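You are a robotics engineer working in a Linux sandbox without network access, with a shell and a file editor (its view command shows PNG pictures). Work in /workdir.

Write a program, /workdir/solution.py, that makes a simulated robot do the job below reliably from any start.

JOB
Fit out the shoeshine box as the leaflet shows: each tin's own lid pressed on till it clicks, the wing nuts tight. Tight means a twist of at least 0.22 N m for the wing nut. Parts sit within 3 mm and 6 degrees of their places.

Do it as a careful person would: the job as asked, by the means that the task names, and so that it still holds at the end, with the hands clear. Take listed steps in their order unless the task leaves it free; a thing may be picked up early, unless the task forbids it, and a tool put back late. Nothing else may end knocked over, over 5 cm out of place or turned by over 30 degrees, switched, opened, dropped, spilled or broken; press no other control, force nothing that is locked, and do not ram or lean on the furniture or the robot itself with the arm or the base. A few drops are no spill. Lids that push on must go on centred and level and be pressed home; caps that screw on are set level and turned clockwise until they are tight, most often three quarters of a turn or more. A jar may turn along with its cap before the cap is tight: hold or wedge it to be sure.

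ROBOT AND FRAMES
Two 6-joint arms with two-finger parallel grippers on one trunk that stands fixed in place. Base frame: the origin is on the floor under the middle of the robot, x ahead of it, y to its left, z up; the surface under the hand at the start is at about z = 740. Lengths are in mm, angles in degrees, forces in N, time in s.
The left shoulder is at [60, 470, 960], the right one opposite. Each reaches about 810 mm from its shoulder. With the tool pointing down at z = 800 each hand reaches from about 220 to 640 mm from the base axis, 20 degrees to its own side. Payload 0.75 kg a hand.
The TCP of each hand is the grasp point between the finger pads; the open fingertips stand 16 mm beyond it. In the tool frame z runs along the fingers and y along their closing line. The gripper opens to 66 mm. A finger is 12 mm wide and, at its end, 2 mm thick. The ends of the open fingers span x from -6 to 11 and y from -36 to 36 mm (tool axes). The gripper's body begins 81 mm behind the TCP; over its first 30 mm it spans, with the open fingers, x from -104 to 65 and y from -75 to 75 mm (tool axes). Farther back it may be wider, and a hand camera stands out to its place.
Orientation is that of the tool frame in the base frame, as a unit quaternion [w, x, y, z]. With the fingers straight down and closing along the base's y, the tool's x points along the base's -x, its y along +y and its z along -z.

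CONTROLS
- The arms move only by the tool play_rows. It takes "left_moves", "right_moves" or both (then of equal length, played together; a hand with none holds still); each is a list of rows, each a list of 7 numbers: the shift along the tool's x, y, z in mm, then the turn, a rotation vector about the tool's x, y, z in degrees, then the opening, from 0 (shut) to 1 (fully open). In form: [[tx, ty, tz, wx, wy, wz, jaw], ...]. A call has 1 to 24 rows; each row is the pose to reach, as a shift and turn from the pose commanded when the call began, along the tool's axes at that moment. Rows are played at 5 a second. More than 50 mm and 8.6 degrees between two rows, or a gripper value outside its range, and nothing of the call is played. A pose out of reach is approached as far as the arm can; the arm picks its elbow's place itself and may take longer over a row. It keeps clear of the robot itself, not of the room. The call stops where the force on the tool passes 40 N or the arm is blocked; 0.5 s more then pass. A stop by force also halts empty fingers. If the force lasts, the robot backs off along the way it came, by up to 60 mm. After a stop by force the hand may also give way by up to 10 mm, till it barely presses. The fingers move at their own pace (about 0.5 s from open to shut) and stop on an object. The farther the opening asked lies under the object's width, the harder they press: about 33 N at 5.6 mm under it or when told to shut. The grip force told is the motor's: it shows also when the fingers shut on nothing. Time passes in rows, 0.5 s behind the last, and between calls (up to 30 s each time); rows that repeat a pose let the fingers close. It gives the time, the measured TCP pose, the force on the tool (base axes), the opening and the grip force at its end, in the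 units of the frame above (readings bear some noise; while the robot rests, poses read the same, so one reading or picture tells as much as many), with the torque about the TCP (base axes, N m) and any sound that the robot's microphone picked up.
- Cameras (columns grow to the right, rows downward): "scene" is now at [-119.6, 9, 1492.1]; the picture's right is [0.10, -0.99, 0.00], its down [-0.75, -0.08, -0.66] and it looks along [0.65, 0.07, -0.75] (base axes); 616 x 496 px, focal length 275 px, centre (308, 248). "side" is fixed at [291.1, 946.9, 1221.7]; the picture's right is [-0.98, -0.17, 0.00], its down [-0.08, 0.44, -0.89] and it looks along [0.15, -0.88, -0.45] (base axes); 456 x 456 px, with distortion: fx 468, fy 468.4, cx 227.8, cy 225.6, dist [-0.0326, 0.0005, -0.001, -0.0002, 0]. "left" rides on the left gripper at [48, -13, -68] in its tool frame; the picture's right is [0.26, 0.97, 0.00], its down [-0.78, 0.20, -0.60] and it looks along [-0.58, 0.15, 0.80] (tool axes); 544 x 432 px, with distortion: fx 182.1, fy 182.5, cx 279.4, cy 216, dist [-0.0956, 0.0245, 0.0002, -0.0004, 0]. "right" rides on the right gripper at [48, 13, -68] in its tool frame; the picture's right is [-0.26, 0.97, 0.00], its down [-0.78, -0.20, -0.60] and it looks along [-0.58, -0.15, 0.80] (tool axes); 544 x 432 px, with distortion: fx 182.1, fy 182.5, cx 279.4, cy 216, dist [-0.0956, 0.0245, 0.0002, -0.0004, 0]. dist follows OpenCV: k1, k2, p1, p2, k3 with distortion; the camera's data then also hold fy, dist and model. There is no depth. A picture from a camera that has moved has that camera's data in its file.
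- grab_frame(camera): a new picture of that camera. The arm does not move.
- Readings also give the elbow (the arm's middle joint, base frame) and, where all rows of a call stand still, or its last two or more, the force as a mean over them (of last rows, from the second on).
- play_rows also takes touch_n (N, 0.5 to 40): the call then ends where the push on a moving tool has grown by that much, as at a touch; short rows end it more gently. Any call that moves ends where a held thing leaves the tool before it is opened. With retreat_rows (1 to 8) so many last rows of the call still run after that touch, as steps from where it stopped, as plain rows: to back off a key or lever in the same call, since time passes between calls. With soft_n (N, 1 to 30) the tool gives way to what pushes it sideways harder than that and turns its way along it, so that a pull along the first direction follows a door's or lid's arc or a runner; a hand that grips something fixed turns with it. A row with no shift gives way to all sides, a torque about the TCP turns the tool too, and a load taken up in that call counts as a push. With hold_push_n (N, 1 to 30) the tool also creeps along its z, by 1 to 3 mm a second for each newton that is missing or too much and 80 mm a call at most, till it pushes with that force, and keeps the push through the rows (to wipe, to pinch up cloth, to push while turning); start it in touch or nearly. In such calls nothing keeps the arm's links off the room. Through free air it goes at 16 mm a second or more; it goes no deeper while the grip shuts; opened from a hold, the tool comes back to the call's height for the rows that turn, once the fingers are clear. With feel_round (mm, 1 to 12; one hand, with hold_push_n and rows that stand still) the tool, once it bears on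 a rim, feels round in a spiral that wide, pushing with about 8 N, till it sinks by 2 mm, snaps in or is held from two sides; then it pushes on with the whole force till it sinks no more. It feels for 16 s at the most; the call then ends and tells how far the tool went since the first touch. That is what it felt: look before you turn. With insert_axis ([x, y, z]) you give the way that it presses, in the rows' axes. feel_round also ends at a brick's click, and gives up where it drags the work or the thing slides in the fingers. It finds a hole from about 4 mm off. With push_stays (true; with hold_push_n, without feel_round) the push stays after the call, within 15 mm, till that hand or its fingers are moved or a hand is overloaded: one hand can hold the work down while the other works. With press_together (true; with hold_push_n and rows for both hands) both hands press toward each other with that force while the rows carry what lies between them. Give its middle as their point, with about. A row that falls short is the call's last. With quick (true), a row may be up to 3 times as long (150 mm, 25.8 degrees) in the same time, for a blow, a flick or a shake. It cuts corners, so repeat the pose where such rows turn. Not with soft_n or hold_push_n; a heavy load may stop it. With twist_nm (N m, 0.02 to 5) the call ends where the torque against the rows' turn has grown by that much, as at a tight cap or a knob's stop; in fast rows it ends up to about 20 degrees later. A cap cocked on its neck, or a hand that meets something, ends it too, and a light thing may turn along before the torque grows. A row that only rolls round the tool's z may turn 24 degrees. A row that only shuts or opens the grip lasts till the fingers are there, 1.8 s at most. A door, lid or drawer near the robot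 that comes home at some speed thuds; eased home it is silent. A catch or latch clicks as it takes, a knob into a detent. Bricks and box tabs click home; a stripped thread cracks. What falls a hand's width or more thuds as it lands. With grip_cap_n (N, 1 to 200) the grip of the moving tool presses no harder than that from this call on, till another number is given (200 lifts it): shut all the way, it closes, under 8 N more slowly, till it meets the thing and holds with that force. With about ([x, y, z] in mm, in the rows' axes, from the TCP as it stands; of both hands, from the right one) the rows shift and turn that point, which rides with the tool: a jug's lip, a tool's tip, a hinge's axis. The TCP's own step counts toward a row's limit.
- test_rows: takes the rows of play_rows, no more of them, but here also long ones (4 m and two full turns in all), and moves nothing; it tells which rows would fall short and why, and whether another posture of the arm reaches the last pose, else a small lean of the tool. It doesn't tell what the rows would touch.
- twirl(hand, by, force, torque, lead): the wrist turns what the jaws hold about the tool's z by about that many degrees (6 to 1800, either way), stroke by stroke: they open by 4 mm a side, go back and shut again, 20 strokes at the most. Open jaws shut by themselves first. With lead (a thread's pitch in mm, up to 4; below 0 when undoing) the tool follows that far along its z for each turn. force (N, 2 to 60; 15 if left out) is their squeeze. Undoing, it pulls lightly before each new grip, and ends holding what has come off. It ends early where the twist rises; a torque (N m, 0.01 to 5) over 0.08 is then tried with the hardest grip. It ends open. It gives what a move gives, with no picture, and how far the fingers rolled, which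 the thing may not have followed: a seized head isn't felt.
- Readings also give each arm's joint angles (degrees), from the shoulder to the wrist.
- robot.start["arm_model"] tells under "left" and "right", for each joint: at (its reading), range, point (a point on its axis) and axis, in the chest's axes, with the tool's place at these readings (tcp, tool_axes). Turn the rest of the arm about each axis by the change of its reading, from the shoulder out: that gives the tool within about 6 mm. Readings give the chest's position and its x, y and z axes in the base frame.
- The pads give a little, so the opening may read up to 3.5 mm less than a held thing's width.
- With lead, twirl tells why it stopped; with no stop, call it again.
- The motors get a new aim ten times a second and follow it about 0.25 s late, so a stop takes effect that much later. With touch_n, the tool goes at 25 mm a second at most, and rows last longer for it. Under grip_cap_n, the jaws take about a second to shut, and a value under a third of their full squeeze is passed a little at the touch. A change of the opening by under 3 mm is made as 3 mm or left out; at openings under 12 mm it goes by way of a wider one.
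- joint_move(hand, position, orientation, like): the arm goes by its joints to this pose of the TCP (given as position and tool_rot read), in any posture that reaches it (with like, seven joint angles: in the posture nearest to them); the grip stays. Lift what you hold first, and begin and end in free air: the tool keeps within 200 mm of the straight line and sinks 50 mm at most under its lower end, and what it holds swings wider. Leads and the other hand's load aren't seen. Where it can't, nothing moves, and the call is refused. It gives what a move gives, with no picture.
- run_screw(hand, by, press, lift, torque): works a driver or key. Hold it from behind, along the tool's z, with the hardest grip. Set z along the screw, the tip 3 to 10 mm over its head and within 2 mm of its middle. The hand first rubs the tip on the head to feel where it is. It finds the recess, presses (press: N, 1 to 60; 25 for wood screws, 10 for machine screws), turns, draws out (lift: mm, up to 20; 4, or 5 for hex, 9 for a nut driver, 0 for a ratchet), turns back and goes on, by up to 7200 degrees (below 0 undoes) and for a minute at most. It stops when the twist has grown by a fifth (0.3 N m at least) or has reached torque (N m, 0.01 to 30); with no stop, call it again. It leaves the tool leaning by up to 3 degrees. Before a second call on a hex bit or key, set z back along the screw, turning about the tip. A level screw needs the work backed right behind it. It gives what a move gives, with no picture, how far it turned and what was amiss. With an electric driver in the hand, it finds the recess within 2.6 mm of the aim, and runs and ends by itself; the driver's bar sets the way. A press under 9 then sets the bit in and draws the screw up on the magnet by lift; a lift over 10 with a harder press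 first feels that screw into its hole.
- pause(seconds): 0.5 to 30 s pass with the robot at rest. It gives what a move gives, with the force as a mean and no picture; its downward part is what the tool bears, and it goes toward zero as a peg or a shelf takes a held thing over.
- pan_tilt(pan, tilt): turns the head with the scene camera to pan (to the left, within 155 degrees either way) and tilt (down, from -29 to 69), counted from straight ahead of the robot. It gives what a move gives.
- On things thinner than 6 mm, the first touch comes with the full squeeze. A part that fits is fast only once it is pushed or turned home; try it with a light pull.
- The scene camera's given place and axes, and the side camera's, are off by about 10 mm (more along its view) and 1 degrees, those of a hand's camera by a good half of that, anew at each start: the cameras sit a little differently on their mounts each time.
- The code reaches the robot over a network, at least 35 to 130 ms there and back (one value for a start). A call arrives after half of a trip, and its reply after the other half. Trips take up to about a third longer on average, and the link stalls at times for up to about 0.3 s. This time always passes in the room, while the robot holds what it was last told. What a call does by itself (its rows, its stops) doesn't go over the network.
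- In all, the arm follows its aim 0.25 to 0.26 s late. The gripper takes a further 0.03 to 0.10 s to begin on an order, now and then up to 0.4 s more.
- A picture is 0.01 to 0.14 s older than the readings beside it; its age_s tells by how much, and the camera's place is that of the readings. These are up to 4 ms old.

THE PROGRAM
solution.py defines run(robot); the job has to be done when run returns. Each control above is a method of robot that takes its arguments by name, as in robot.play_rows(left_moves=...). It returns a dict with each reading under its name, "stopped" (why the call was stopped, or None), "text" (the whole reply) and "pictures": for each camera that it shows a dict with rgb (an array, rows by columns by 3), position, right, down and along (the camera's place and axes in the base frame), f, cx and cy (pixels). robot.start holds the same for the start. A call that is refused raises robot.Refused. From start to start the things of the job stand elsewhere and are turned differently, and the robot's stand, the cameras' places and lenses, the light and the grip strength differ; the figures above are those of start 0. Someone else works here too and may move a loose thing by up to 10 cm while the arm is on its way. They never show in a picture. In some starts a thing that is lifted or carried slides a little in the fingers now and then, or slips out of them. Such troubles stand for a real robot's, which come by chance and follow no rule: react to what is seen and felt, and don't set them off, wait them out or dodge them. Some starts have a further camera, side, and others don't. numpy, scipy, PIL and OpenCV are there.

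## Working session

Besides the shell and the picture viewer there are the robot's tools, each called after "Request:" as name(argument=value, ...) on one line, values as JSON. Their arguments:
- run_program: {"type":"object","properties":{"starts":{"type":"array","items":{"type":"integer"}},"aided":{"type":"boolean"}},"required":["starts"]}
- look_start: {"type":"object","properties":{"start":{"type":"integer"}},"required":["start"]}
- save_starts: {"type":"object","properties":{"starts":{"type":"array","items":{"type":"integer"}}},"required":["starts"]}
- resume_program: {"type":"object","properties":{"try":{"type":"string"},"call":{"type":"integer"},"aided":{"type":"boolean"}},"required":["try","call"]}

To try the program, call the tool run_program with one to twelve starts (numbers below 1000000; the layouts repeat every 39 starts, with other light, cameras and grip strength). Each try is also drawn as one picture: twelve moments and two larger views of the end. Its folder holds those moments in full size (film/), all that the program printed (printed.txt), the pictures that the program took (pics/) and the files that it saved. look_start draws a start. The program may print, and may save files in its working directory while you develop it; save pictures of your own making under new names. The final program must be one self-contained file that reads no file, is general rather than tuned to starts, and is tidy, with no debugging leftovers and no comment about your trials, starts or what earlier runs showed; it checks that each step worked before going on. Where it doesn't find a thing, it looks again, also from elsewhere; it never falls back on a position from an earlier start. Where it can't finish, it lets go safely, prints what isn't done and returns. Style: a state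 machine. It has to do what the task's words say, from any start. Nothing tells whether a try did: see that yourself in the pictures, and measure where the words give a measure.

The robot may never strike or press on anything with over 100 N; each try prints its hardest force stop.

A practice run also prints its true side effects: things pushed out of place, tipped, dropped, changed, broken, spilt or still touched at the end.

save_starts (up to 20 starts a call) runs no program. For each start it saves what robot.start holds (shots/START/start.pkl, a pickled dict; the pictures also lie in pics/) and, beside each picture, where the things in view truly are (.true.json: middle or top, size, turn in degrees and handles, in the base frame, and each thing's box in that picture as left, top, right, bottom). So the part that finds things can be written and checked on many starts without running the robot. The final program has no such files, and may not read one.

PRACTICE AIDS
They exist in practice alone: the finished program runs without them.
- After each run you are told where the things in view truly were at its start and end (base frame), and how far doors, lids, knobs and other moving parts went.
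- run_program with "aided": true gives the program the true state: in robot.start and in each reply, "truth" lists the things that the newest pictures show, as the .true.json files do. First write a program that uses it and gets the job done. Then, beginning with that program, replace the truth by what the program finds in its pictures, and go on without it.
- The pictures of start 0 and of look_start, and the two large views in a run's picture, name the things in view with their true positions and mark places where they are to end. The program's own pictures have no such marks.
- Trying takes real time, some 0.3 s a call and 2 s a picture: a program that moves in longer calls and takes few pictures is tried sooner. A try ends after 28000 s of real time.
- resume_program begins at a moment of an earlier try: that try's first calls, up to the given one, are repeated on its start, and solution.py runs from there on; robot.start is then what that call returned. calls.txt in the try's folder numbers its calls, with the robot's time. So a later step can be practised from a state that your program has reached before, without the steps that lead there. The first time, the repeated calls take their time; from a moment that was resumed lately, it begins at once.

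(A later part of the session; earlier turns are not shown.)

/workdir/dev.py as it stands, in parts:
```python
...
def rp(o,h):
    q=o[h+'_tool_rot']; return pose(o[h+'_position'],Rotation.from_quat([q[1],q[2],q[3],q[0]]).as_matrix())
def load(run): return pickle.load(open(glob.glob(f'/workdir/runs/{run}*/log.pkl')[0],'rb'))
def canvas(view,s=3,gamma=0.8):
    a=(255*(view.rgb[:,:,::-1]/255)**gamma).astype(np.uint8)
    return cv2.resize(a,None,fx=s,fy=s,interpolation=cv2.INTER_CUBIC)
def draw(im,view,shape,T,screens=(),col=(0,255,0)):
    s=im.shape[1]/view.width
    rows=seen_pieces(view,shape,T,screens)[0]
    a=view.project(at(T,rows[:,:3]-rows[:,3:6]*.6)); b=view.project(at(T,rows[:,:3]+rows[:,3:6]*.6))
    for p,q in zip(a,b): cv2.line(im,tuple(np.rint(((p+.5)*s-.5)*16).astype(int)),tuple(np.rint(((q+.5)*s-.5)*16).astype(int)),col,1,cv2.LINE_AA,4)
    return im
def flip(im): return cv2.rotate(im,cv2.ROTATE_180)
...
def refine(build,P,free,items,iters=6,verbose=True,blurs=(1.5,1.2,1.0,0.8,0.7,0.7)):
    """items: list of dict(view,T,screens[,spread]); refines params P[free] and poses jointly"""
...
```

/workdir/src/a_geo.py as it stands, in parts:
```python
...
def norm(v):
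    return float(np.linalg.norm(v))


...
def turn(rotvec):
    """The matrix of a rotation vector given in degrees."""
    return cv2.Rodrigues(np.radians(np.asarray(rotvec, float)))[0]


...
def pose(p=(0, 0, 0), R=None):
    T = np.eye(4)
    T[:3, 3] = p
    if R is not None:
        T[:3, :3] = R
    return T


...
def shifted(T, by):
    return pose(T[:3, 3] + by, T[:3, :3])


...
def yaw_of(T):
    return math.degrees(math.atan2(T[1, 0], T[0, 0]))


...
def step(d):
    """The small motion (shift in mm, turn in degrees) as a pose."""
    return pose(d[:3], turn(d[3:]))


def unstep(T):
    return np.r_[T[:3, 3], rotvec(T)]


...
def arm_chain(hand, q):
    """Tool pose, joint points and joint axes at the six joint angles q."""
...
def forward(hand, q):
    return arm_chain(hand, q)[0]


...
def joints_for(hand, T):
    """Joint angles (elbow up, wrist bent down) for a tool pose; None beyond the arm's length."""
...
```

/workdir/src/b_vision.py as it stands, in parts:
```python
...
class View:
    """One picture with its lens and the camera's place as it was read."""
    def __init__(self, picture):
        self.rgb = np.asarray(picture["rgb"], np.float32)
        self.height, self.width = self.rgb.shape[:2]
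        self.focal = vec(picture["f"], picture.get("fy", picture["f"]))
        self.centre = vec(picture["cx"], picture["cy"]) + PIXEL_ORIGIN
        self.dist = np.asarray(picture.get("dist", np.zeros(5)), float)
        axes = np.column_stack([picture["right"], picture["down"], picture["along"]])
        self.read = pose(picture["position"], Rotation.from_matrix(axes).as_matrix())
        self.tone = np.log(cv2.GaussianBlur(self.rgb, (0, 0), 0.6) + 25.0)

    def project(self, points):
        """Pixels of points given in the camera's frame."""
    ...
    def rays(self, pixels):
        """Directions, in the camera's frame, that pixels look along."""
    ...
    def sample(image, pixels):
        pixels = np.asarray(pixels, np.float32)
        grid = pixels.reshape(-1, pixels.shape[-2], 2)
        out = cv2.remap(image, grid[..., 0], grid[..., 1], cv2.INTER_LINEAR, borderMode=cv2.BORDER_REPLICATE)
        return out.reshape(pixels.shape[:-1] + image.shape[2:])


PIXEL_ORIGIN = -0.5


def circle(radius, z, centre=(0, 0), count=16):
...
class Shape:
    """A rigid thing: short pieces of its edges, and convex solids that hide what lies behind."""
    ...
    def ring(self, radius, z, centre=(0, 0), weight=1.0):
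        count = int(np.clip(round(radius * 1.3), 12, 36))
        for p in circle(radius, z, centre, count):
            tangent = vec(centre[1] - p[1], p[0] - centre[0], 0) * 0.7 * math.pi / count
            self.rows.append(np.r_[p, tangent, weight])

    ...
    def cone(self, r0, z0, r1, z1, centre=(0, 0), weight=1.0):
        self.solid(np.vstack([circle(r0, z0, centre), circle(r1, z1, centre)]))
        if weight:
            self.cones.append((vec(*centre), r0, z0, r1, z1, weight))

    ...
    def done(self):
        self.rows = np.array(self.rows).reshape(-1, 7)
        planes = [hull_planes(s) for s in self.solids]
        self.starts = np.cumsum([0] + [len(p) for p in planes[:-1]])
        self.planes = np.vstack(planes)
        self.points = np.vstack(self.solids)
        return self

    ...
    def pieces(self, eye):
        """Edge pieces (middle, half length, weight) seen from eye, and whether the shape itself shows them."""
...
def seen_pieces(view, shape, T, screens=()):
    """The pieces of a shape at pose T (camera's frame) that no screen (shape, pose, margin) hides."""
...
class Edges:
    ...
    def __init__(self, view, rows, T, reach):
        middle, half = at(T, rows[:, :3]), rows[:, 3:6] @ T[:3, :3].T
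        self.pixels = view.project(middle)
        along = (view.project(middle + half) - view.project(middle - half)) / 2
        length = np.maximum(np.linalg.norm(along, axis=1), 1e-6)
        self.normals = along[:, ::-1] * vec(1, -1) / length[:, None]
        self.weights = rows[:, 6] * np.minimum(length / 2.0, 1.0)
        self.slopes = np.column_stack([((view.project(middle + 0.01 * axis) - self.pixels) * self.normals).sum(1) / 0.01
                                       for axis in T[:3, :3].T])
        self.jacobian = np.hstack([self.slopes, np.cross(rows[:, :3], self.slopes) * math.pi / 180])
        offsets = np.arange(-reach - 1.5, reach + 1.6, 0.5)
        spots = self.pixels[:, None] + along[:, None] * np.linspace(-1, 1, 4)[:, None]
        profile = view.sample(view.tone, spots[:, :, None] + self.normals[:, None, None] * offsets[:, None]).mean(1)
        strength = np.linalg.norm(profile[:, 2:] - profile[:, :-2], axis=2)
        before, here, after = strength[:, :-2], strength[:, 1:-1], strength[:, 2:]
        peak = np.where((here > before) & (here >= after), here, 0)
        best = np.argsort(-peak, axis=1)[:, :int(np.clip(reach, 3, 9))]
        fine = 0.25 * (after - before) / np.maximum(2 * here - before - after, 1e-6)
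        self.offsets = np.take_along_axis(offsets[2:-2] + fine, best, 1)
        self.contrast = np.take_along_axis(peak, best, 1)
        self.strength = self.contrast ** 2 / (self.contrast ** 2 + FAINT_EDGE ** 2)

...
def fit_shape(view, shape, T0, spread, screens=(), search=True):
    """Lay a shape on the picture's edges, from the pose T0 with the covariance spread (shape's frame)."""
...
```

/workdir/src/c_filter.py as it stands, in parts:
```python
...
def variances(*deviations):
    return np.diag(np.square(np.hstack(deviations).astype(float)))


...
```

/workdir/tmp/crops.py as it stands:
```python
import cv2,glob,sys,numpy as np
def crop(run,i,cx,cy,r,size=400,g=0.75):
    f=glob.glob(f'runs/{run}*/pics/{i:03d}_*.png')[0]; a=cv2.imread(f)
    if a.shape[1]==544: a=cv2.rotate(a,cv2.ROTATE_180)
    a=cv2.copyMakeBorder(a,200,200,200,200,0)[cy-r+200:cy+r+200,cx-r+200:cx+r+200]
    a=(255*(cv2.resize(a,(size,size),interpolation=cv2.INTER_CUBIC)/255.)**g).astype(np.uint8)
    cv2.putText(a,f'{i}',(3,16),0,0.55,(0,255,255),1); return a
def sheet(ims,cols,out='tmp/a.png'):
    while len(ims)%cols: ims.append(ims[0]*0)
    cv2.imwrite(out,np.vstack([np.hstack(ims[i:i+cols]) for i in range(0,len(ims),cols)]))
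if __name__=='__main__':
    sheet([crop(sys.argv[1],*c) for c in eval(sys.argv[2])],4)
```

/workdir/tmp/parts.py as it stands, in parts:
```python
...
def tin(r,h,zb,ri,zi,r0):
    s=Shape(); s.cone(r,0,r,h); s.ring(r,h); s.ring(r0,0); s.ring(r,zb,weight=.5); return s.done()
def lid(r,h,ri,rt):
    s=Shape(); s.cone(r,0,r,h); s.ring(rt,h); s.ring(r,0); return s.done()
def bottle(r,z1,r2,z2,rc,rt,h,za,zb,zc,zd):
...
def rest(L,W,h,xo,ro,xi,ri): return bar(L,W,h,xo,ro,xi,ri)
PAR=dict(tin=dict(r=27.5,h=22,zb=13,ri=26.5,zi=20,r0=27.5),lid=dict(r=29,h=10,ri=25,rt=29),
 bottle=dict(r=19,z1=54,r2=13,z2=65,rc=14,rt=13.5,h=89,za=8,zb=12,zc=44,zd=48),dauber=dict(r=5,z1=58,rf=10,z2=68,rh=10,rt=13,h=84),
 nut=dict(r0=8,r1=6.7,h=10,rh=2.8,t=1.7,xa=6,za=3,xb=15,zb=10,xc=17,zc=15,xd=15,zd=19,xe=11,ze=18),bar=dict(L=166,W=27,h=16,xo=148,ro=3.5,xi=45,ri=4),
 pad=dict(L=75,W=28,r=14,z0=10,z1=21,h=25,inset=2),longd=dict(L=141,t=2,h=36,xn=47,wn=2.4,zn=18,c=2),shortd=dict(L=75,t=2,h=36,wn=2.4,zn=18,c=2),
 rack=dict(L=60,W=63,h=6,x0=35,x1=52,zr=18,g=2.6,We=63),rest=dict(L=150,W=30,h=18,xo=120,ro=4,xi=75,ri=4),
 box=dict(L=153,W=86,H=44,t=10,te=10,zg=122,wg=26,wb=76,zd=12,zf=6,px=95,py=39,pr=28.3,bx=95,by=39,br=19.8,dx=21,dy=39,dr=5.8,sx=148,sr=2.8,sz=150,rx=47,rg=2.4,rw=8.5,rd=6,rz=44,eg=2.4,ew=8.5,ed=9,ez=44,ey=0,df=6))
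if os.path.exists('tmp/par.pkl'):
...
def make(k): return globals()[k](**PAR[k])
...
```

```bash
cd /workdir && cat > tmp/s2.py <<'E'
from parts import *
from boxm import mount
from scipy.optimize import least_squares
def loads(h,q):
    T,P,A=arm_chain(h,q)
    ms=[(0.8,(P[1]+P[2])/2,1),(0.3,P[2]+(P[3]-P[2])*.35,2),(0.5,P[2]+(P[3]-P[2])*.8,3),(0.4,P[3]+T[:3,2]*40,4),(0.6,P[3]+T[:3,2]*100-T[:3,0]*10,5)]
    return np.array([sum(np.cross(p-P[j],-EZ*9.81*m)@A[j] for m,p,k in ms if k>=j)/1000 for j in range(6)])
RES={}
for f in sorted(glob.glob('tmp/cam_008*.pkl')):
  out=pickle.load(open(f,'rb')); L=load(f[8:-4])
  for h in SIDE:
    its=[I for I in out if I['h']==h and sum(x[3] for x in I['fits'])>60]
    for I in its:
        I['tool']=rp(I['last'],h); I['q']=joints_for(h,I['tool']); I['M']=inv(I['tool'])@View(L[I['i']][2]['pictures'][h]).read
        I['W']=np.linalg.inv(np.linalg.cholesky(I['cov']+variances(.3,.3,.3,.08,.08,.08))); I['tau']=loads(h,I['q'])
    line=''
    for mode in ('dq','dq+b','dq+flex','dq+b+flex','dq+b+flex+sign','dq+b+rot'):
        sd=np.r_[[3]*6,3.3,3.3,5.5,.4,.4,.4,[4*('b' in mode)+1e-6]*3,[.5*('flex' in mode)+1e-6]*6,[.5*('sign' in mode)+1e-6]*6,[1*('rot' in mode)+1e-6]*3]
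        def err(z,I):
            T=shifted(forward(h,I['q']+z[:6]+z[15:21]*I['tau']+z[21:27]*np.tanh(I['tau']/.03)),z[12:15]); T=pose(SHOULDER[h],turn(z[27:30]))@pose(-SHOULDER[h])@T
            return unstep(inv(I['C'])@T@I['M']@step(z[6:12]))
        def res(u):
            return np.r_[np.ravel([I['W']@err(u*sd,I) for I in its]),u]
        r=least_squares(res,np.zeros(30),loss='soft_l1',f_scale=2); z=r.x*sd
        E=np.array([err(z,I) for I in its])
        RES.setdefault(mode,[]).append((z,E,r.cost)); line+=' %s %.0f'%(mode,r.cost)
    print(f[8:-4],h,len(its),line)
for m,R in RES.items():
    Z=np.array([r[0] for r in R]); E=np.vstack([r[1] for r in R])
    print(m,'cost',np.median([r[2] for r in R]),'med abs err*1.5',np.median(abs(E),0)*1.48,'\n  mean',Z.mean(0),'\n  sd',Z.std(0))
print(np.array([r[0][:21] for r in RES['dq+b+flex']]))
E
./py tmp/s2.py
```

```text
008_start40 left 9  dq 89 dq+b 87 dq+flex 77 dq+b+flex 75 dq+b+flex+sign 73 dq+b+rot 86
008_start40 right 9  dq 45 dq+b 21 dq+flex 45 dq+b+flex 20 dq+b+flex+sign 20 dq+b+rot 13
008_start41 left 9  dq 67 dq+b 60 dq+flex 65 dq+b+flex 60 dq+b+flex+sign 60 dq+b+rot 56
008_start41 right 9  dq 46 dq+b 18 dq+flex 39 dq+b+flex 18 dq+b+flex+sign 18 dq+b+rot 18
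008_start42 left 9  dq 103 dq+b 70 dq+flex 91 dq+b+flex 60 dq+b+flex+sign 53 dq+b+rot 59
008_start42 right 9  dq 59 dq+b 57 dq+flex 57 dq+b+flex 55 dq+b+flex+sign 52 dq+b+rot 56
008_start43 left 9  dq 90 dq+b 63 dq+flex 74 dq+b+flex 55 dq+b+flex+sign 54 dq+b+rot 54
008_start43 right 7  dq 22 dq+b 16 dq+flex 21 dq+b+flex 13 dq+b+flex+sign 13 dq+b+rot 10
008_start44 left 9  dq 88 dq+b 84 dq+flex 79 dq+b+flex 74 dq+b+flex+sign 73 dq+b+rot 82
008_start44 right 9  dq 84 dq+b 34 dq+flex 77 dq+b+flex 33 dq+b+flex+sign 32 dq+b+rot 34
008_start45 left 9  dq 61 dq+b 55 dq+flex 60 dq+b+flex 53 dq+b+flex+sign 52 dq+b+rot 40
008_start45 right 9  dq 67 dq+b 32 dq+flex 66 dq+b+flex 32 dq+b+flex+sign 31 dq+b+rot 20
008_start46 left 9  dq 62 dq+b 39 dq+flex 58 dq+b+flex 38 dq+b+flex+sign 37 dq+b+rot 34
008_start46 right 9  dq 138 dq+b 131 dq+flex 134 dq+b+flex 129 dq+b+flex+sign 128 dq+b+rot 107
008_start47 left 9  dq 87 dq+b 69 dq+flex 83 dq+b+flex 64 dq+b+flex+sign 60 dq+b+rot 43
008_start47 right 9  dq 45 dq+b 34 dq+flex 42 dq+b+flex 33 dq+b+flex+sign 30 dq+b+rot 33
008_start48 left 9  dq 74 dq+b 72 dq+flex 72 dq+b+flex 70 dq+b+flex+sign 68 dq+b+rot 69
008_start48 right 9  dq 118 dq+b 74 dq+flex 106 dq+b+flex 67 dq+b+flex+sign 63 dq+b+rot 48
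008_start49 left 9  dq 157 dq+b 57 dq+flex 141 dq+b+flex 53 dq+b+flex+sign 53 dq+b+rot 49
008_start49 right 9  dq 67 dq+b 30 dq+flex 59 dq+b+flex 28 dq+b+flex+sign 27 dq+b+rot 29
008_start50 left 9  dq 53 dq+b 41 dq+flex 49 dq+b+flex 39 dq+b+flex+sign 39 dq+b+rot 33
008_start50 right 9  dq 46 dq+b 11 dq+flex 41 dq+b+flex 11 dq+b+flex+sign 10 dq+b+rot 11
008_start52 left 9  dq 104 dq+b 28 dq+flex 99 dq+b+flex 26 dq+b+flex+sign 25 dq+b+rot 23
008_start52 right 9  dq 40 dq+b 27 dq+flex 37 dq+b+flex 26 dq+b+flex+sign 26 dq+b+rot 26
dq cost 67.06080717825833 med abs err*1.5 [1.42 1.2  0.74 0.2  0.17 0.15] 
  mean [-0.01 -0.12  0.18  0.19 -0.25  0.57  0.02  0.81 -0.6   0.12 -0.02 -0.02  0.    0.    0.   -0.    0.    0.   -0.    0.   -0.    0.   -0.   -0.   -0.    0.   -0.    0.   -0.   -0.  ] 
  sd [0.71 0.64 0.83 1.93 1.69 2.63 3.1  3.46 5.57 0.33 0.19 0.16 0.   0.   0.   0.   0.   0.   0.   0.   0.   0.   0.   0.   0.   0.   0.   0.   0.   0.  ]
dq+b cost 47.990742940353584 med abs err*1.5 [0.82 0.99 0.49 0.16 0.14 0.11] 
  mean [-0.1   0.04 -0.12  0.19 -0.13  0.49  0.1   1.09 -0.56  0.14 -0.01 -0.02 -1.53 -0.16 -0.45 -0.    0.   -0.   -0.   -0.   -0.   -0.   -0.   -0.   -0.    0.   -0.   -0.   -0.    0.  ] 
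  sd [0.57 0.28 0.34 1.97 1.52 2.57 3.16 3.39 5.6  0.33 0.21 0.17 5.1  2.06 1.64 0.   0.   0.   0.   0.   0.   0.   0.   0.   0.   0.   0.   0.   0.   0.  ]
dq+flex cost 65.33441516278273 med abs err*1.5 [1.25 1.19 0.73 0.21 0.14 0.14] 
  mean [-0.01 -0.38  0.21  0.19 -0.22  0.57  0.06  0.44  0.06  0.14 -0.02 -0.03 -0.    0.    0.    0.    0.02  0.   -0.08  0.16 -0.02  0.    0.   -0.   -0.   -0.   -0.    0.   -0.   -0.  ] 
  sd [0.71 1.07 0.72 1.93 1.72 2.63 3.12 3.36 5.79 0.33 0.2  0.17 0.   0.   0.   0.   0.05 0.19 0.24 0.49 0.05 0.   0.   0.   0.   0.   0.   0.   0.   0.  ]
dq+b+flex cost 45.711213270202926 med abs err*1.5 [0.76 0.94 0.47 0.16 0.13 0.11] 
  mean [-0.1  -0.05  0.09  0.19 -0.16  0.49  0.11  0.74 -0.08  0.14 -0.02 -0.02 -1.51 -0.05 -0.06  0.    0.01 -0.04 -0.1   0.18 -0.02  0.    0.    0.   -0.    0.   -0.    0.   -0.   -0.  ] 
  sd [0.58 0.47 0.9  1.98 1.5  2.56 3.16 3.11 5.99 0.33 0.2  0.17 4.98 2.31 2.16 0.   0.04 0.18 0.17 0.42 0.05 0.   0.   0.   0.   0.   0.   0.   0.   0.  ]
dq+b+flex+sign cost 45.13191369479236 med abs err*1.5 [0.75 0.93 0.46 0.14 0.13 0.11] 
  mean [-0.09 -0.05  0.01  0.2  -0.15  0.5   0.1   0.72 -0.18  0.18 -0.02 -0.02 -1.56 -0.07 -0.2  -0.    0.01 -0.03 -0.01  0.13  0.   -0.   -0.    0.   -0.07  0.    0.01 -0.   -0.   -0.  ] 
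  sd [0.58 0.46 0.84 1.98 1.5  2.56 3.17 3.13 5.96 0.35 0.2  0.17 4.95 2.25 2.26 0.   0.04 0.18 0.04 0.39 0.   0.   0.01 0.02 0.12 0.08 0.1  0.   0.   0.  ]
dq+b+rot cost 37.19439480452469 med abs err*1.5 [0.72 0.81 0.47 0.14 0.12 0.09] 
  mean [-0.09 -0.22  0.05  0.28 -0.21  0.47  0.13  0.86 -0.23  0.15 -0.03 -0.03 -1.16 -0.38  0.17  0.   -0.    0.    0.    0.   -0.    0.    0.   -0.   -0.    0.   -0.    0.07  0.04 -0.  ] 
  sd [0.55 0.43 0.4  1.84 1.53 2.56 3.14 3.39 5.43 0.34 0.2  0.17 5.25 1.6  1.74 0.   0.   0.   0.   0.   0.   0.   0.   0.   0.   0.   0.   0.33 0.29 0.06]
[[ -0.12   0.02  -1.51   0.37   0.26   3.95   2.16   4.05  10.3    0.    -0.19  -0.26  -1.51   0.02   1.32   0.    -0.04   0.29  -0.05   1.02  -0.  ]
 [ -1.01   0.29  -0.56   3.41   1.17  -0.73  -0.52   4.79   7.07   0.53  -0.43  -0.31   2.65  -3.66   2.16  -0.    -0.03   0.1   -0.08  -0.19  -0.02]
 [ -0.41   0.5    0.11   0.43   1.89   4.01  -4.3   -3.52   1.95  -0.34   0.38   0.27   2.87   0.2    1.7   -0.    -0.01  -0.09  -0.03   0.11  -0.04]
 [ -0.57  -0.12   0.22   1.87  -1.58   3.11   1.17  -3.66  -5.09  -0.11  -0.02   0.03  -5.1   -0.93   0.23  -0.     0.01  -0.06   0.01  -0.04   0.01]
 [ -0.08  -0.83   1.47  -0.8    1.33   3.04   2.78   3.24   4.02   0.3    0.26   0.09   5.55  -2.85   0.77  -0.     0.07  -0.22  -0.47   0.98  -0.08]
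 [ -0.05  -0.78  -0.56   0.86  -0.46   3.24  -1.22   6.3    5.37   0.34   0.23   0.26   0.56  -1.02  -2.47  -0.     0.     0.2   -0.34   0.17  -0.05]
 [  0.3   -0.7    0.93  -1.27  -1.68  -3.21  -1.03  -2.01   2.31   0.92   0.07   0.13  -5.29  -1.19  -1.95   0.     0.09  -0.13  -0.13  -0.44  -0.11]
 [  0.56  -0.38   1.41  -2.49  -0.62   0.78  -3.42   7.2    3.31  -0.22  -0.24  -0.11  -2.24   3.73  -0.98  -0.     0.05  -0.28   0.05  -0.04   0.04]
 [ -0.09   0.92  -0.45   0.02   0.62  -2.46  -1.29  -0.21   8.99   0.14  -0.03   0.04   1.69   0.93   7.63   0.    -0.07   0.1    0.05   0.98   0.07]
 [ -0.1   -0.25  -0.56   0.55  -2.24   2.3    0.05  -0.65 -12.31   0.35   0.12   0.14  -8.05   0.1   -1.18   0.     0.02   0.12  -0.19  -0.22  -0.05]
 [  0.36   0.13   0.65  -1.78   0.56   0.74   1.     1.6   -5.43   0.53  -0.03  -0.07  -0.9   -2.4    0.68   0.     0.03  -0.23  -0.     0.39   0.03]
 [ -0.64  -0.09  -0.72   2.61   1.81  -2.74   6.9   -0.72   1.93  -0.46  -0.06  -0.17   5.7   -3.06   0.41  -0.    -0.01   0.15  -0.13  -0.14  -0.04]
 [ -0.43   0.27   0.71   1.79   1.12   0.25   2.52  -3.35 -10.88  -0.08  -0.35  -0.33   3.86   2.33   0.45   0.    -0.03  -0.14   0.04   0.17  -0.01]
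 [  1.07   0.06   0.91  -2.96   1.46   1.63 -10.33  -2.82  -6.89   0.25  -0.15   0.03   3.99  -0.17  -1.39   0.     0.    -0.28   0.16   0.44   0.07]
 [  0.15   0.45   1.52  -2.08   0.34   0.04   0.74   0.82  -3.57   0.53  -0.07  -0.07  -2.04  -3.58  -1.58   0.     0.02  -0.43  -0.34   0.55  -0.09]
 [ -1.    -0.49  -0.41   2.81  -0.54  -1.07   1.03   0.2    2.7   -0.09   0.03  -0.02  -2.81  -0.75  -2.86  -0.     0.03   0.09  -0.24  -0.03  -0.09]
 [  0.11  -0.1   -0.8   -0.1    0.67  -4.76  -1.26  -4.06  -0.63   0.67   0.01   0.11  -0.82   1.43   0.71  -0.    -0.     0.06  -0.27   0.32  -0.  ]
 [  0.63  -0.94   1.21  -2.26  -2.36  -0.97  -1.43  -0.41  -1.86  -0.23   0.21   0.16  -6.85   3.94  -2.37   0.     0.08  -0.22  -0.42   0.62  -0.1 ]
 [ -1.38   0.34  -1.24   4.72  -2.47   0.44   2.35   2.09   4.82   0.23   0.22   0.1  -11.07   5.98   0.21  -0.    -0.06   0.23   0.06  -0.05  -0.03]
 [ -0.09   0.23   0.09   0.42  -1.8    2.94   1.66   2.31  -3.23  -0.13  -0.15  -0.07  -6.41   0.69  -1.14   0.     0.01  -0.08   0.06  -0.5    0.02]
 [  0.95  -0.39   0.8   -2.67   0.83   3.44   1.97   3.93   1.06  -0.     0.18   0.03   3.37  -0.07   0.24   0.     0.02  -0.08  -0.03   0.48   0.02]
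 [ -0.07   0.25  -1.36   0.21  -0.03  -0.71   2.96   3.02   6.5   -0.06  -0.28  -0.26  -6.05  -0.36  -3.01  -0.     0.     0.02  -0.13  -0.09  -0.03]
 [ -0.09   0.48  -0.23   0.1   -3.39   2.52   1.47  -0.11  -8.04   0.18   0.05  -0.03 -11.16   0.12   1.36   0.    -0.05   0.08   0.05  -0.21   0.03]
 [ -0.35  -0.1    0.57   0.93   1.25  -4.07  -1.35  -0.25  -4.28   0.04  -0.23  -0.23   3.92  -0.57  -0.4   -0.     0.01  -0.15   0.01   0.07  -0.  ]]
```

```bash
cd /workdir && cat > tmp/s3.py <<'E'
from parts import *
import parts
SH={k:make(k) for k in PAR}
kinds=sys.argv[1].split(',')
FREE=dict(tin=['r','h','zb','r0'],lid=['r','h','rt'],bottle=['r','z1','r2','z2','rc','rt','h','zb','zc'],dauber=['r','z1','rf','z2','rh','rt','h'],bar=['L','W','h','xo','ro','xi','ri'],
 pad=['L','W','r','z0','z1','h','inset'],longd=['L','t','h','xn','wn','zn','c'],shortd=['L','t','h','wn','zn'],box=['L','W','H','t','te','zg','sr','sz','pr','br','dr','rg','eg','zd','zf','df'])
items={k:[] for k in kinds}
for f in sorted(glob.glob('tmp/cam_*.pkl')):
    out=pickle.load(open(f,'rb')); L=load(f[8:-4])
    for I in out:
        if I['h']=='scene' or sum(x[3] for x in I['fits'])<60: continue
        v=None
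        for k,T,nm in I['things']:
            Tc=inv(I['C'])@T
            if k in kinds and norm(Tc[:3,3])<{'dauber':300,'box':250}.get(k,250) and any(x[1]==nm for x in I['fits']):
                v=v or View(L[I['i']][2]['pictures'][I['h']])
                scr=I['fs']+[(SH[k2],inv(I['C'])@T2,.5) for k2,T2,_ in I['things'] if T2 is not T and norm(T2[:3,3]-T[:3,3])<250]
                if len(seen_pieces(v,SH[k],Tc,scr)[0])>.7*SH[k].pieces(inv(Tc)[:3,3])[1].sum() or k in('box','longd'):
                    items[k].append(dict(view=v,T=Tc,T0=Tc.copy(),screens=scr,spread=variances(.8,.8,.4,.15,.15,.3),d=norm(Tc[:3,3])))
    for k in kinds: items[k]=sorted(items[k],key=lambda I:I['d'])[:30]
ims=[]
for k in kinds:
    print(k,len(items[k]),end=' ')
    refine(getattr(parts,k),PAR[k],FREE[k],items[k],iters=10,blurs=(2.5,2.5,2,2,1.5,1.2,1,.8,.7))
    for I in items[k][:4]:
        v=I['view']; sh=make(k); im=draw(canvas(v,4,.7),v,sh,I['T'],I['screens']); p=v.project(at(I['T'],sh.points))*4
        c=(p.min(0)+p.max(0))/2; r=min(600,int((p.max(0)-p.min(0)).max()/2+20)); c=np.clip(c,0,[2176,1728]).astype(int)+700
        ims.append(flip(cv2.resize(cv2.copyMakeBorder(im,700,700,700,700,0)[c[1]-r:c[1]+r,c[0]-r:c[0]+r],(400,400),interpolation=cv2.INTER_AREA)))
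from crops import sheet
sheet(ims,4)
old=pickle.load(open('tmp/par.pkl','rb')) if os.path.exists('tmp/par.pkl') else {}
old.update({k:PAR[k] for k in kinds if k!='box'}); pickle.dump(old,open('tmp/par.pkl','wb'))
E
./py tmp/s3.py tin,lid,bottle,dauber
```

```text
tin 1 score 0.743 r=27.33(0.21) h=23.48(0.89) zb=20.26(1.15) r0=27.24(0.40)
lid 1 score 0.560 r=28.60(0.41) h=7.72(1.53) rt=28.66(0.37)
bottle 1 score 0.746 r=19.29(0.12) z1=54.74(1.53) r2=12.47(2.69) z2=65.20(0.49) rc=13.63(0.14) rt=12.74(0.15) h=88.02(0.42) zb=14.23(0.58) zc=45.69(0.50)
dauber 15 score 0.765 r=5.20(0.10) z1=55.72(0.52) rf=10.11(0.11) z2=67.65(0.38) rh=10.10(0.21) rt=12.56(0.06) h=83.08(0.27)
```

View /workdir/tmp/a.png

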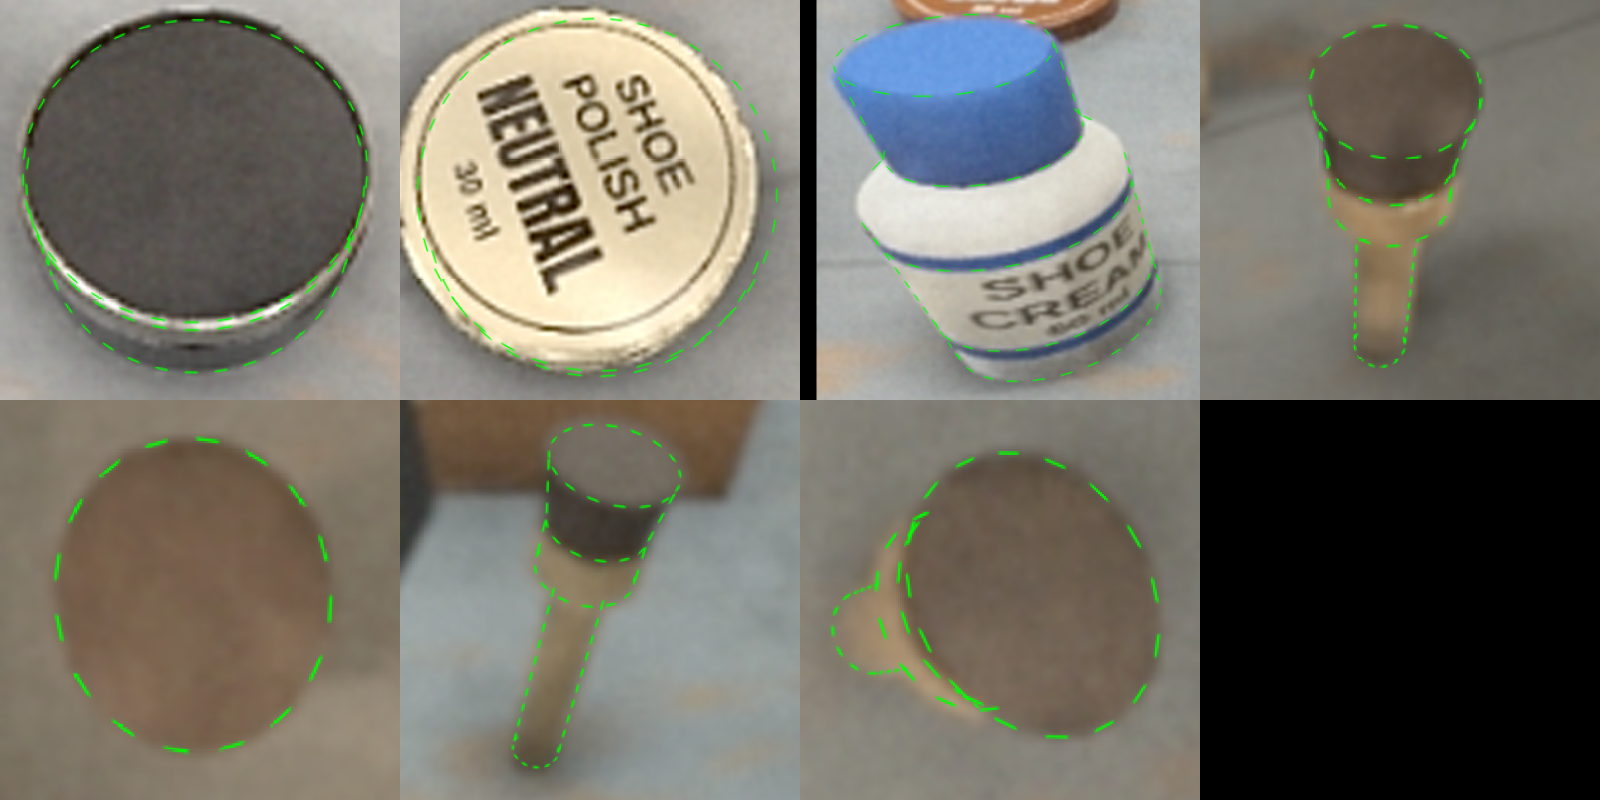

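```bash
cd /workdir && rm tmp/par.pkl && python3 - <<'E'
import re
s=open('tmp/parts.py').read()
s=s.replace("s=Shape(); s.cone(r,0,r,h); s.ring(r,h); s.ring(r0,0); s.ring(r,zb,weight=.5); return s.done()","s=Shape(); s.cone(r0,0,r0,h); s.ring(r,h); s.ring(r0,0); s.ring(r0,zb,weight=.5); s.ring(ri,h,weight=.5); return s.done()")
s=s.replace("tin=dict(r=27.5,h=22,zb=13,ri=26.5,zi=20,r0=27.5)","tin=dict(r=27.5,h=22,zb=12,ri=26,zi=20,r0=27.5)")
s=s.replace("s=Shape(); s.cone(r,0,r,h); s.ring(rt,h); s.ring(r,0); return s.done()","s=Shape(); s.cone(r,0,r,h); s.ring(rt,h); s.ring(r,0); s.ring(ri,h,weight=.7); return s.done()")
s=s.replace("ri=25,rt=29","ri=24.8,rt=28.8")
open('tmp/parts.py','w').write(s)
s=open('tmp/s3.py').read()
s=s.replace("tin=['r','h','zb','r0'],lid=['r','h','rt']","tin=['r','zb','r0','ri'],lid=['r','ri','rt']").replace(".get(k,250)",".get(k,340)").replace("I['fits'])<60","I['fits'])<40")
s=s.replace("    refine(getattr","    for I in items[k]:\n        f=fit_shape(I['view'],SH[k],I['T'],variances(2,2,.5,.2,.2,.3),I['screens'])\n        if f: I['T']=f.T; I['T0']=f.T.copy()\n    refine(getattr")
open('tmp/s3.py','w').write(s)
E
./py tmp/s3.py tin,lid,bottle,dauber,bar,longd,shortd,pad >tmp/o.txt; cat tmp/o.txt; ./py -c "
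import cv2
a=cv2.imread('tmp/a.png'); import numpy as np
cv2.imwrite('tmp/a.png',cv2.resize(np.hstack([np.vstack([a[:800],a[2000:2400]]),np.vstack([a[1600:2000],a[2400:3200]])]),None,fx=.6,fy=.6,interpolation=cv2.INTER_AREA))"
```

```text
tin 30 score 0.729 r=26.63(0.04) zb=15.37(0.24) r0=26.35(0.05) ri=26.63(0.05)
lid 30 score 0.584 r=27.83(0.06) ri=25.40(0.05) rt=27.31(3.00)
bottle 27 score 0.703 r=19.33(0.04) z1=54.54(1.43) r2=12.61(2.68) z2=64.78(0.20) rc=13.89(0.06) rt=12.60(0.04) h=87.39(0.15) zb=10.21(0.23) zc=45.46(0.19)
dauber 15 score 0.791 r=5.15(0.10) z1=56.37(0.53) rf=10.11(0.11) z2=68.40(0.38) rh=10.12(0.21) rt=12.54(0.06) h=83.68(0.27)
bar 30 score 0.909 L=166.24(0.11) W=27.17(0.02) h=15.60(0.10) xo=148.17(0.11) ro=3.28(0.03) xi=45.02(0.06) ri=3.73(0.04)
longd 30 score 0.829 L=141.36(0.16) t=2.22(0.01) h=35.69(0.12) xn=47.08(0.12) wn=2.66(0.10) zn=16.94(0.34) c=2.67(0.29)
shortd 30 score 0.841 L=75.35(0.09) t=2.25(0.02) h=35.79(0.12) wn=2.49(0.13) zn=18.18(0.43)
pad 9 score 0.808 L=73.57(0.19) W=27.00(0.08) r=12.24(0.29) z0=11.89(0.40) z1=24.09(0.36) h=24.13(0.36) inset=0.10(0.07)
```

View /workdir/tmp/a.png

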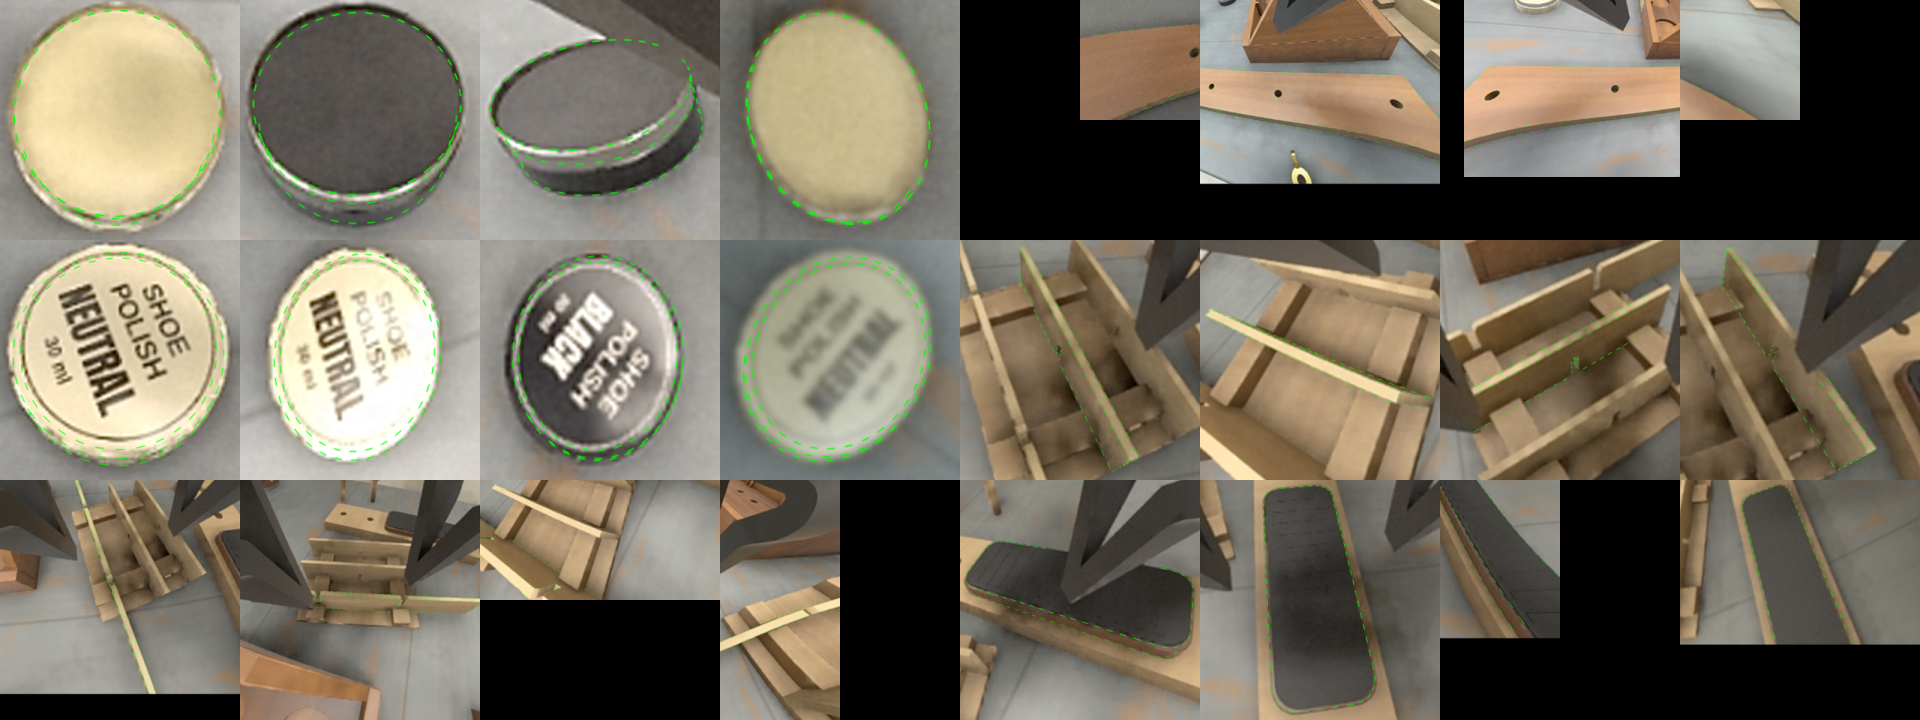

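```bash
cd /workdir && rm tmp/par.pkl && python3 - <<'E'
s=open('src/b_vision.py').read()
s=s.replace("self.tone = np.log(cv2.GaussianBlur(self.rgb, (0, 0), 0.6) + 25.0)","self.tone = cv2.GaussianBlur((self.rgb / 255) ** GAM, (0, 0), 0.6)")
s=s.replace("PIXEL_ORIGIN = -0.5","PIXEL_ORIGIN = -0.5\nimport os\nGAM=float(os.environ.get('GAM',1))")
s=s.replace("""        self.contrast = np.take_along_axis(peak, best, 1)
""","""        level = np.take_along_axis(profile[:, 2:-2].mean(2), best, 1) ** (1 / GAM)
        self.contrast = np.take_along_axis(peak, best, 1) / (GAM * (level + 0.01) ** (GAM - 1) * (level + 0.1))
""")
open('src/b_vision.py','w').write(s)
E
for g in 1 2.2; do echo GAM $g; GAM=$g ./py tmp/s3.py bar,shortd,dauber,box; rm tmp/par.pkl; done
```

```text
GAM 1
bar 30 score 0.919 L=165.93(0.11) W=27.04(0.02) h=16.06(0.10) xo=147.90(0.10) ro=3.50(0.03) xi=44.96(0.06) ri=4.06(0.03)
shortd 30 score 0.845 L=75.29(0.09) t=2.13(0.02) h=36.03(0.12) wn=2.50(0.12) zn=18.35(0.43)
dauber 15 score 0.803 r=5.40(0.10) z1=56.96(0.51) rf=10.38(0.11) z2=68.40(0.38) rh=10.40(0.20) rt=12.59(0.06) h=83.89(0.27)
box 9 score 0.818 L=152.99(0.05) W=85.75(3.00) H=43.58(0.07) t=9.62(0.03) te=9.81(0.05) zg=121.64(0.09) sr=2.88(0.04) sz=149.49(0.16) pr=28.32(0.03) br=19.87(0.05) dr=5.96(0.10) rg=2.47(0.06) eg=2.50(0.06) zd=12.02(0.07) zf=5.44(0.09) df=5.51(0.32)
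GAM 2.2
bar 30 score 0.911 L=165.63(0.11) W=26.89(0.02) h=16.52(0.10) xo=147.68(0.10) ro=3.68(0.03) xi=44.92(0.06) ri=4.34(0.03)
shortd 30 score 0.825 L=75.24(0.09) t=2.03(0.02) h=36.16(0.13) wn=2.56(0.12) zn=18.52(0.43)
dauber 15 score 0.793 r=5.60(0.10) z1=57.54(0.50) rf=10.61(0.10) z2=68.26(0.38) rh=10.63(0.20) rt=12.64(0.06) h=84.12(0.27)
box 9 score 0.800 L=152.91(0.05) W=85.68(0.04) H=43.67(0.07) t=9.48(0.04) te=9.78(0.05) zg=121.70(0.09) sr=2.93(0.04) sz=149.46(0.16) pr=28.37(0.03) br=19.93(0.05) dr=6.13(0.10) rg=2.65(0.06) eg=2.60(0.07) zd=12.05(0.07) zf=5.03(0.10) df=4.94(0.32)
```

```bash
cd /workdir && python3 - <<'E'
s=open('src/b_vision.py').read()
s=s.replace("cv2.GaussianBlur((self.rgb / 255) ** GAM, (0, 0), 0.6)","cv2.GaussianBlur(self.rgb / 255, (0, 0), 0.6)")
s=s.replace("\nimport os\nGAM=float(os.environ.get('GAM',1))","")
s=s.replace("""        level = np.take_along_axis(profile[:, 2:-2].mean(2), best, 1) ** (1 / GAM)
        self.contrast = np.take_along_axis(peak, best, 1) / (GAM * (level + 0.01) ** (GAM - 1) * (level + 0.1))
""","""        self.contrast = np.take_along_axis(peak / (profile[:, 2:-2].mean(2) + 0.1), best, 1)
""")
open('src/b_vision.py','w').write(s)
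s=open('tmp/parts.py').read()
s=s.replace("dauber=dict(r=5,z1=58,rf=10,z2=68,rh=10,rt=13,h=84)","dauber=dict(r=5.4,z1=57,rf=10.4,z2=68.3,rh=10.4,rt=12.6,h=84)").replace("wn=2.4","wn=2.5").replace("rg=2.4","rg=2.5").replace("eg=2.4","eg=2.5").replace("dr=5.8","dr=6").replace("sr=2.8","sr=2.9")
s=s.replace("L=153,W=86,H=44,t=10,te=10,zg=122,wg=26,wb=76","L=153,W=85.8,H=43.7,t=9.7,te=9.85,zg=121.7,wg=25.7,wb=75.8").replace("sz=150","sz=149.6")
open('tmp/parts.py','w').write(s)
E
./py tmp/s3.py bottle,longd,pad; ./py tmp/s1.py 006 >/dev/null; cat > tmp/s4.py <<'E'
from parts import *
import parts
from crops import sheet
SH={k:make(k) for k in PAR}
out=pickle.load(open('tmp/cam_006.pkl','rb')); L=load('006')
for I in out: I['view']=View(L[I['i']][2]['pictures'][I['h']])
def get(i): return [I for I in out if I['i']==i][0]
def hit(I,px,z,rot=True):
    v=I['view']; px=vec(*px)
    if rot: px=vec(543,431)-px
    d=I['C'][:3,:3]@v.rays(px); return I['C'][:3,3]+d*(z-I['C'][2,3])/d[2]
def rect(I,x0,x1,y0,y1,z,s):
    X,Y=np.meshgrid(np.arange(x1,x0,-1/s),np.arange(y1,y0,-1/s),indexing='ij'); P=np.stack([X,Y,X*0+z],-1)
    return I['view'].sample(I['view'].rgb,I['view'].project(at(inv(I['C']),P)))[:,:,::-1].astype(np.uint8)
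def show(k,items,n=4):
    ims=[]
    for I in items[:n]:
        v=I['view']; sh=make(k); im=draw(canvas(v,6,.7),v,sh,I['T'],I['screens']); p=v.project(at(I['T'],sh.points))*6
        c=(p.min(0)+p.max(0))/2; r=min(900,int((p.max(0)-p.min(0)).max()/2+20)); c=np.clip(c,0,[3264,2592]).astype(int)+900
        ims.append(flip(cv2.resize(cv2.copyMakeBorder(im,900,900,900,900,0)[c[1]-r:c[1]+r,c[0]-r:c[0]+r],(400,400),interpolation=cv2.INTER_AREA)))
    return ims
def gather(k,T,ids,spread):
    items=[]
    for i in ids:
        I=get(i); Tc=inv(I['C'])@T
        scr=I['fs']+[(SH[k2],inv(I['C'])@T2,.5) for k2,T2,_ in I['things'] if norm(T2[:3,3]-T[:3,3])<250]
        items.append(dict(view=I['view'],T=Tc,T0=Tc.copy(),screens=scr,spread=spread,C=I['C']))
    return items
if __name__=='__main__':
    print([I['i'] for I in out])
    for i,px in ((82,(383,343)),(70,(75,316)),(87,(243,270)),(57,(330,323))): print(hit(get(i),px,750))
    for i,px in ((82,(396,350)),(82,(364,332)),(87,(235,248)),(87,(250,287))): print(hit(get(i),px,757))
    a=[rect(get(i),280,660,-560,-220,z,2) for i,z in ((63,758),(73,758))]
    cv2.imwrite('tmp/a.png',np.hstack(a))
    print([ (nm,T[:3,3],yaw_of(T)) for k,T,nm in get(63)['things'] if k in('pad','shortd','longd')])
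E
./py tmp/s4.py
```

```text
bottle 27 score 0.715 r=19.34(0.04) z1=54.31(1.52) r2=13.00(2.63) z2=64.90(0.20) rc=14.03(0.06) rt=12.60(0.04) h=87.53(0.15) zb=10.46(0.24) zc=45.10(0.19)
longd 30 score 0.837 L=141.39(0.16) t=2.11(0.01) h=35.88(0.11) xn=47.05(0.12) wn=2.56(0.10) zn=17.25(0.35) c=2.74(0.28)
pad 9 score 0.803 L=73.77(0.19) W=27.19(0.08) r=12.02(0.30) z0=11.78(0.40) z1=23.95(0.36) h=23.96(0.36) inset=0.07(0.07)
[3, 5, 7, 9, 11, 13, 15, 17, 19, 21, 23, 25, 27, 30, 32, 34, 36, 38, 40, 42, 44, 46, 48, 50, 52, 55, 57, 59, 61, 63, 65, 67, 69, 71, 73, 75, 77, 80, 82, 84, 86, 88]
[304.72 280.59 750.  ]Traceback (most recent call last):
  File "/workdir/tmp/s4.py", line 31, in <module>
    for i,px in ((82,(383,343)),(70,(75,316)),(87,(243,270)),(57,(330,323))): print(hit(get(i),px,750))
                                                                                        ~~~^^^
  File "/workdir/tmp/s4.py", line 7, in get
    def get(i): return [I for I in out if I['i']==i][0]
                       ~~~~~~~~~~~~~~~~~~~~~~~~~~~~~^^^
IndexError: list index out of range
```

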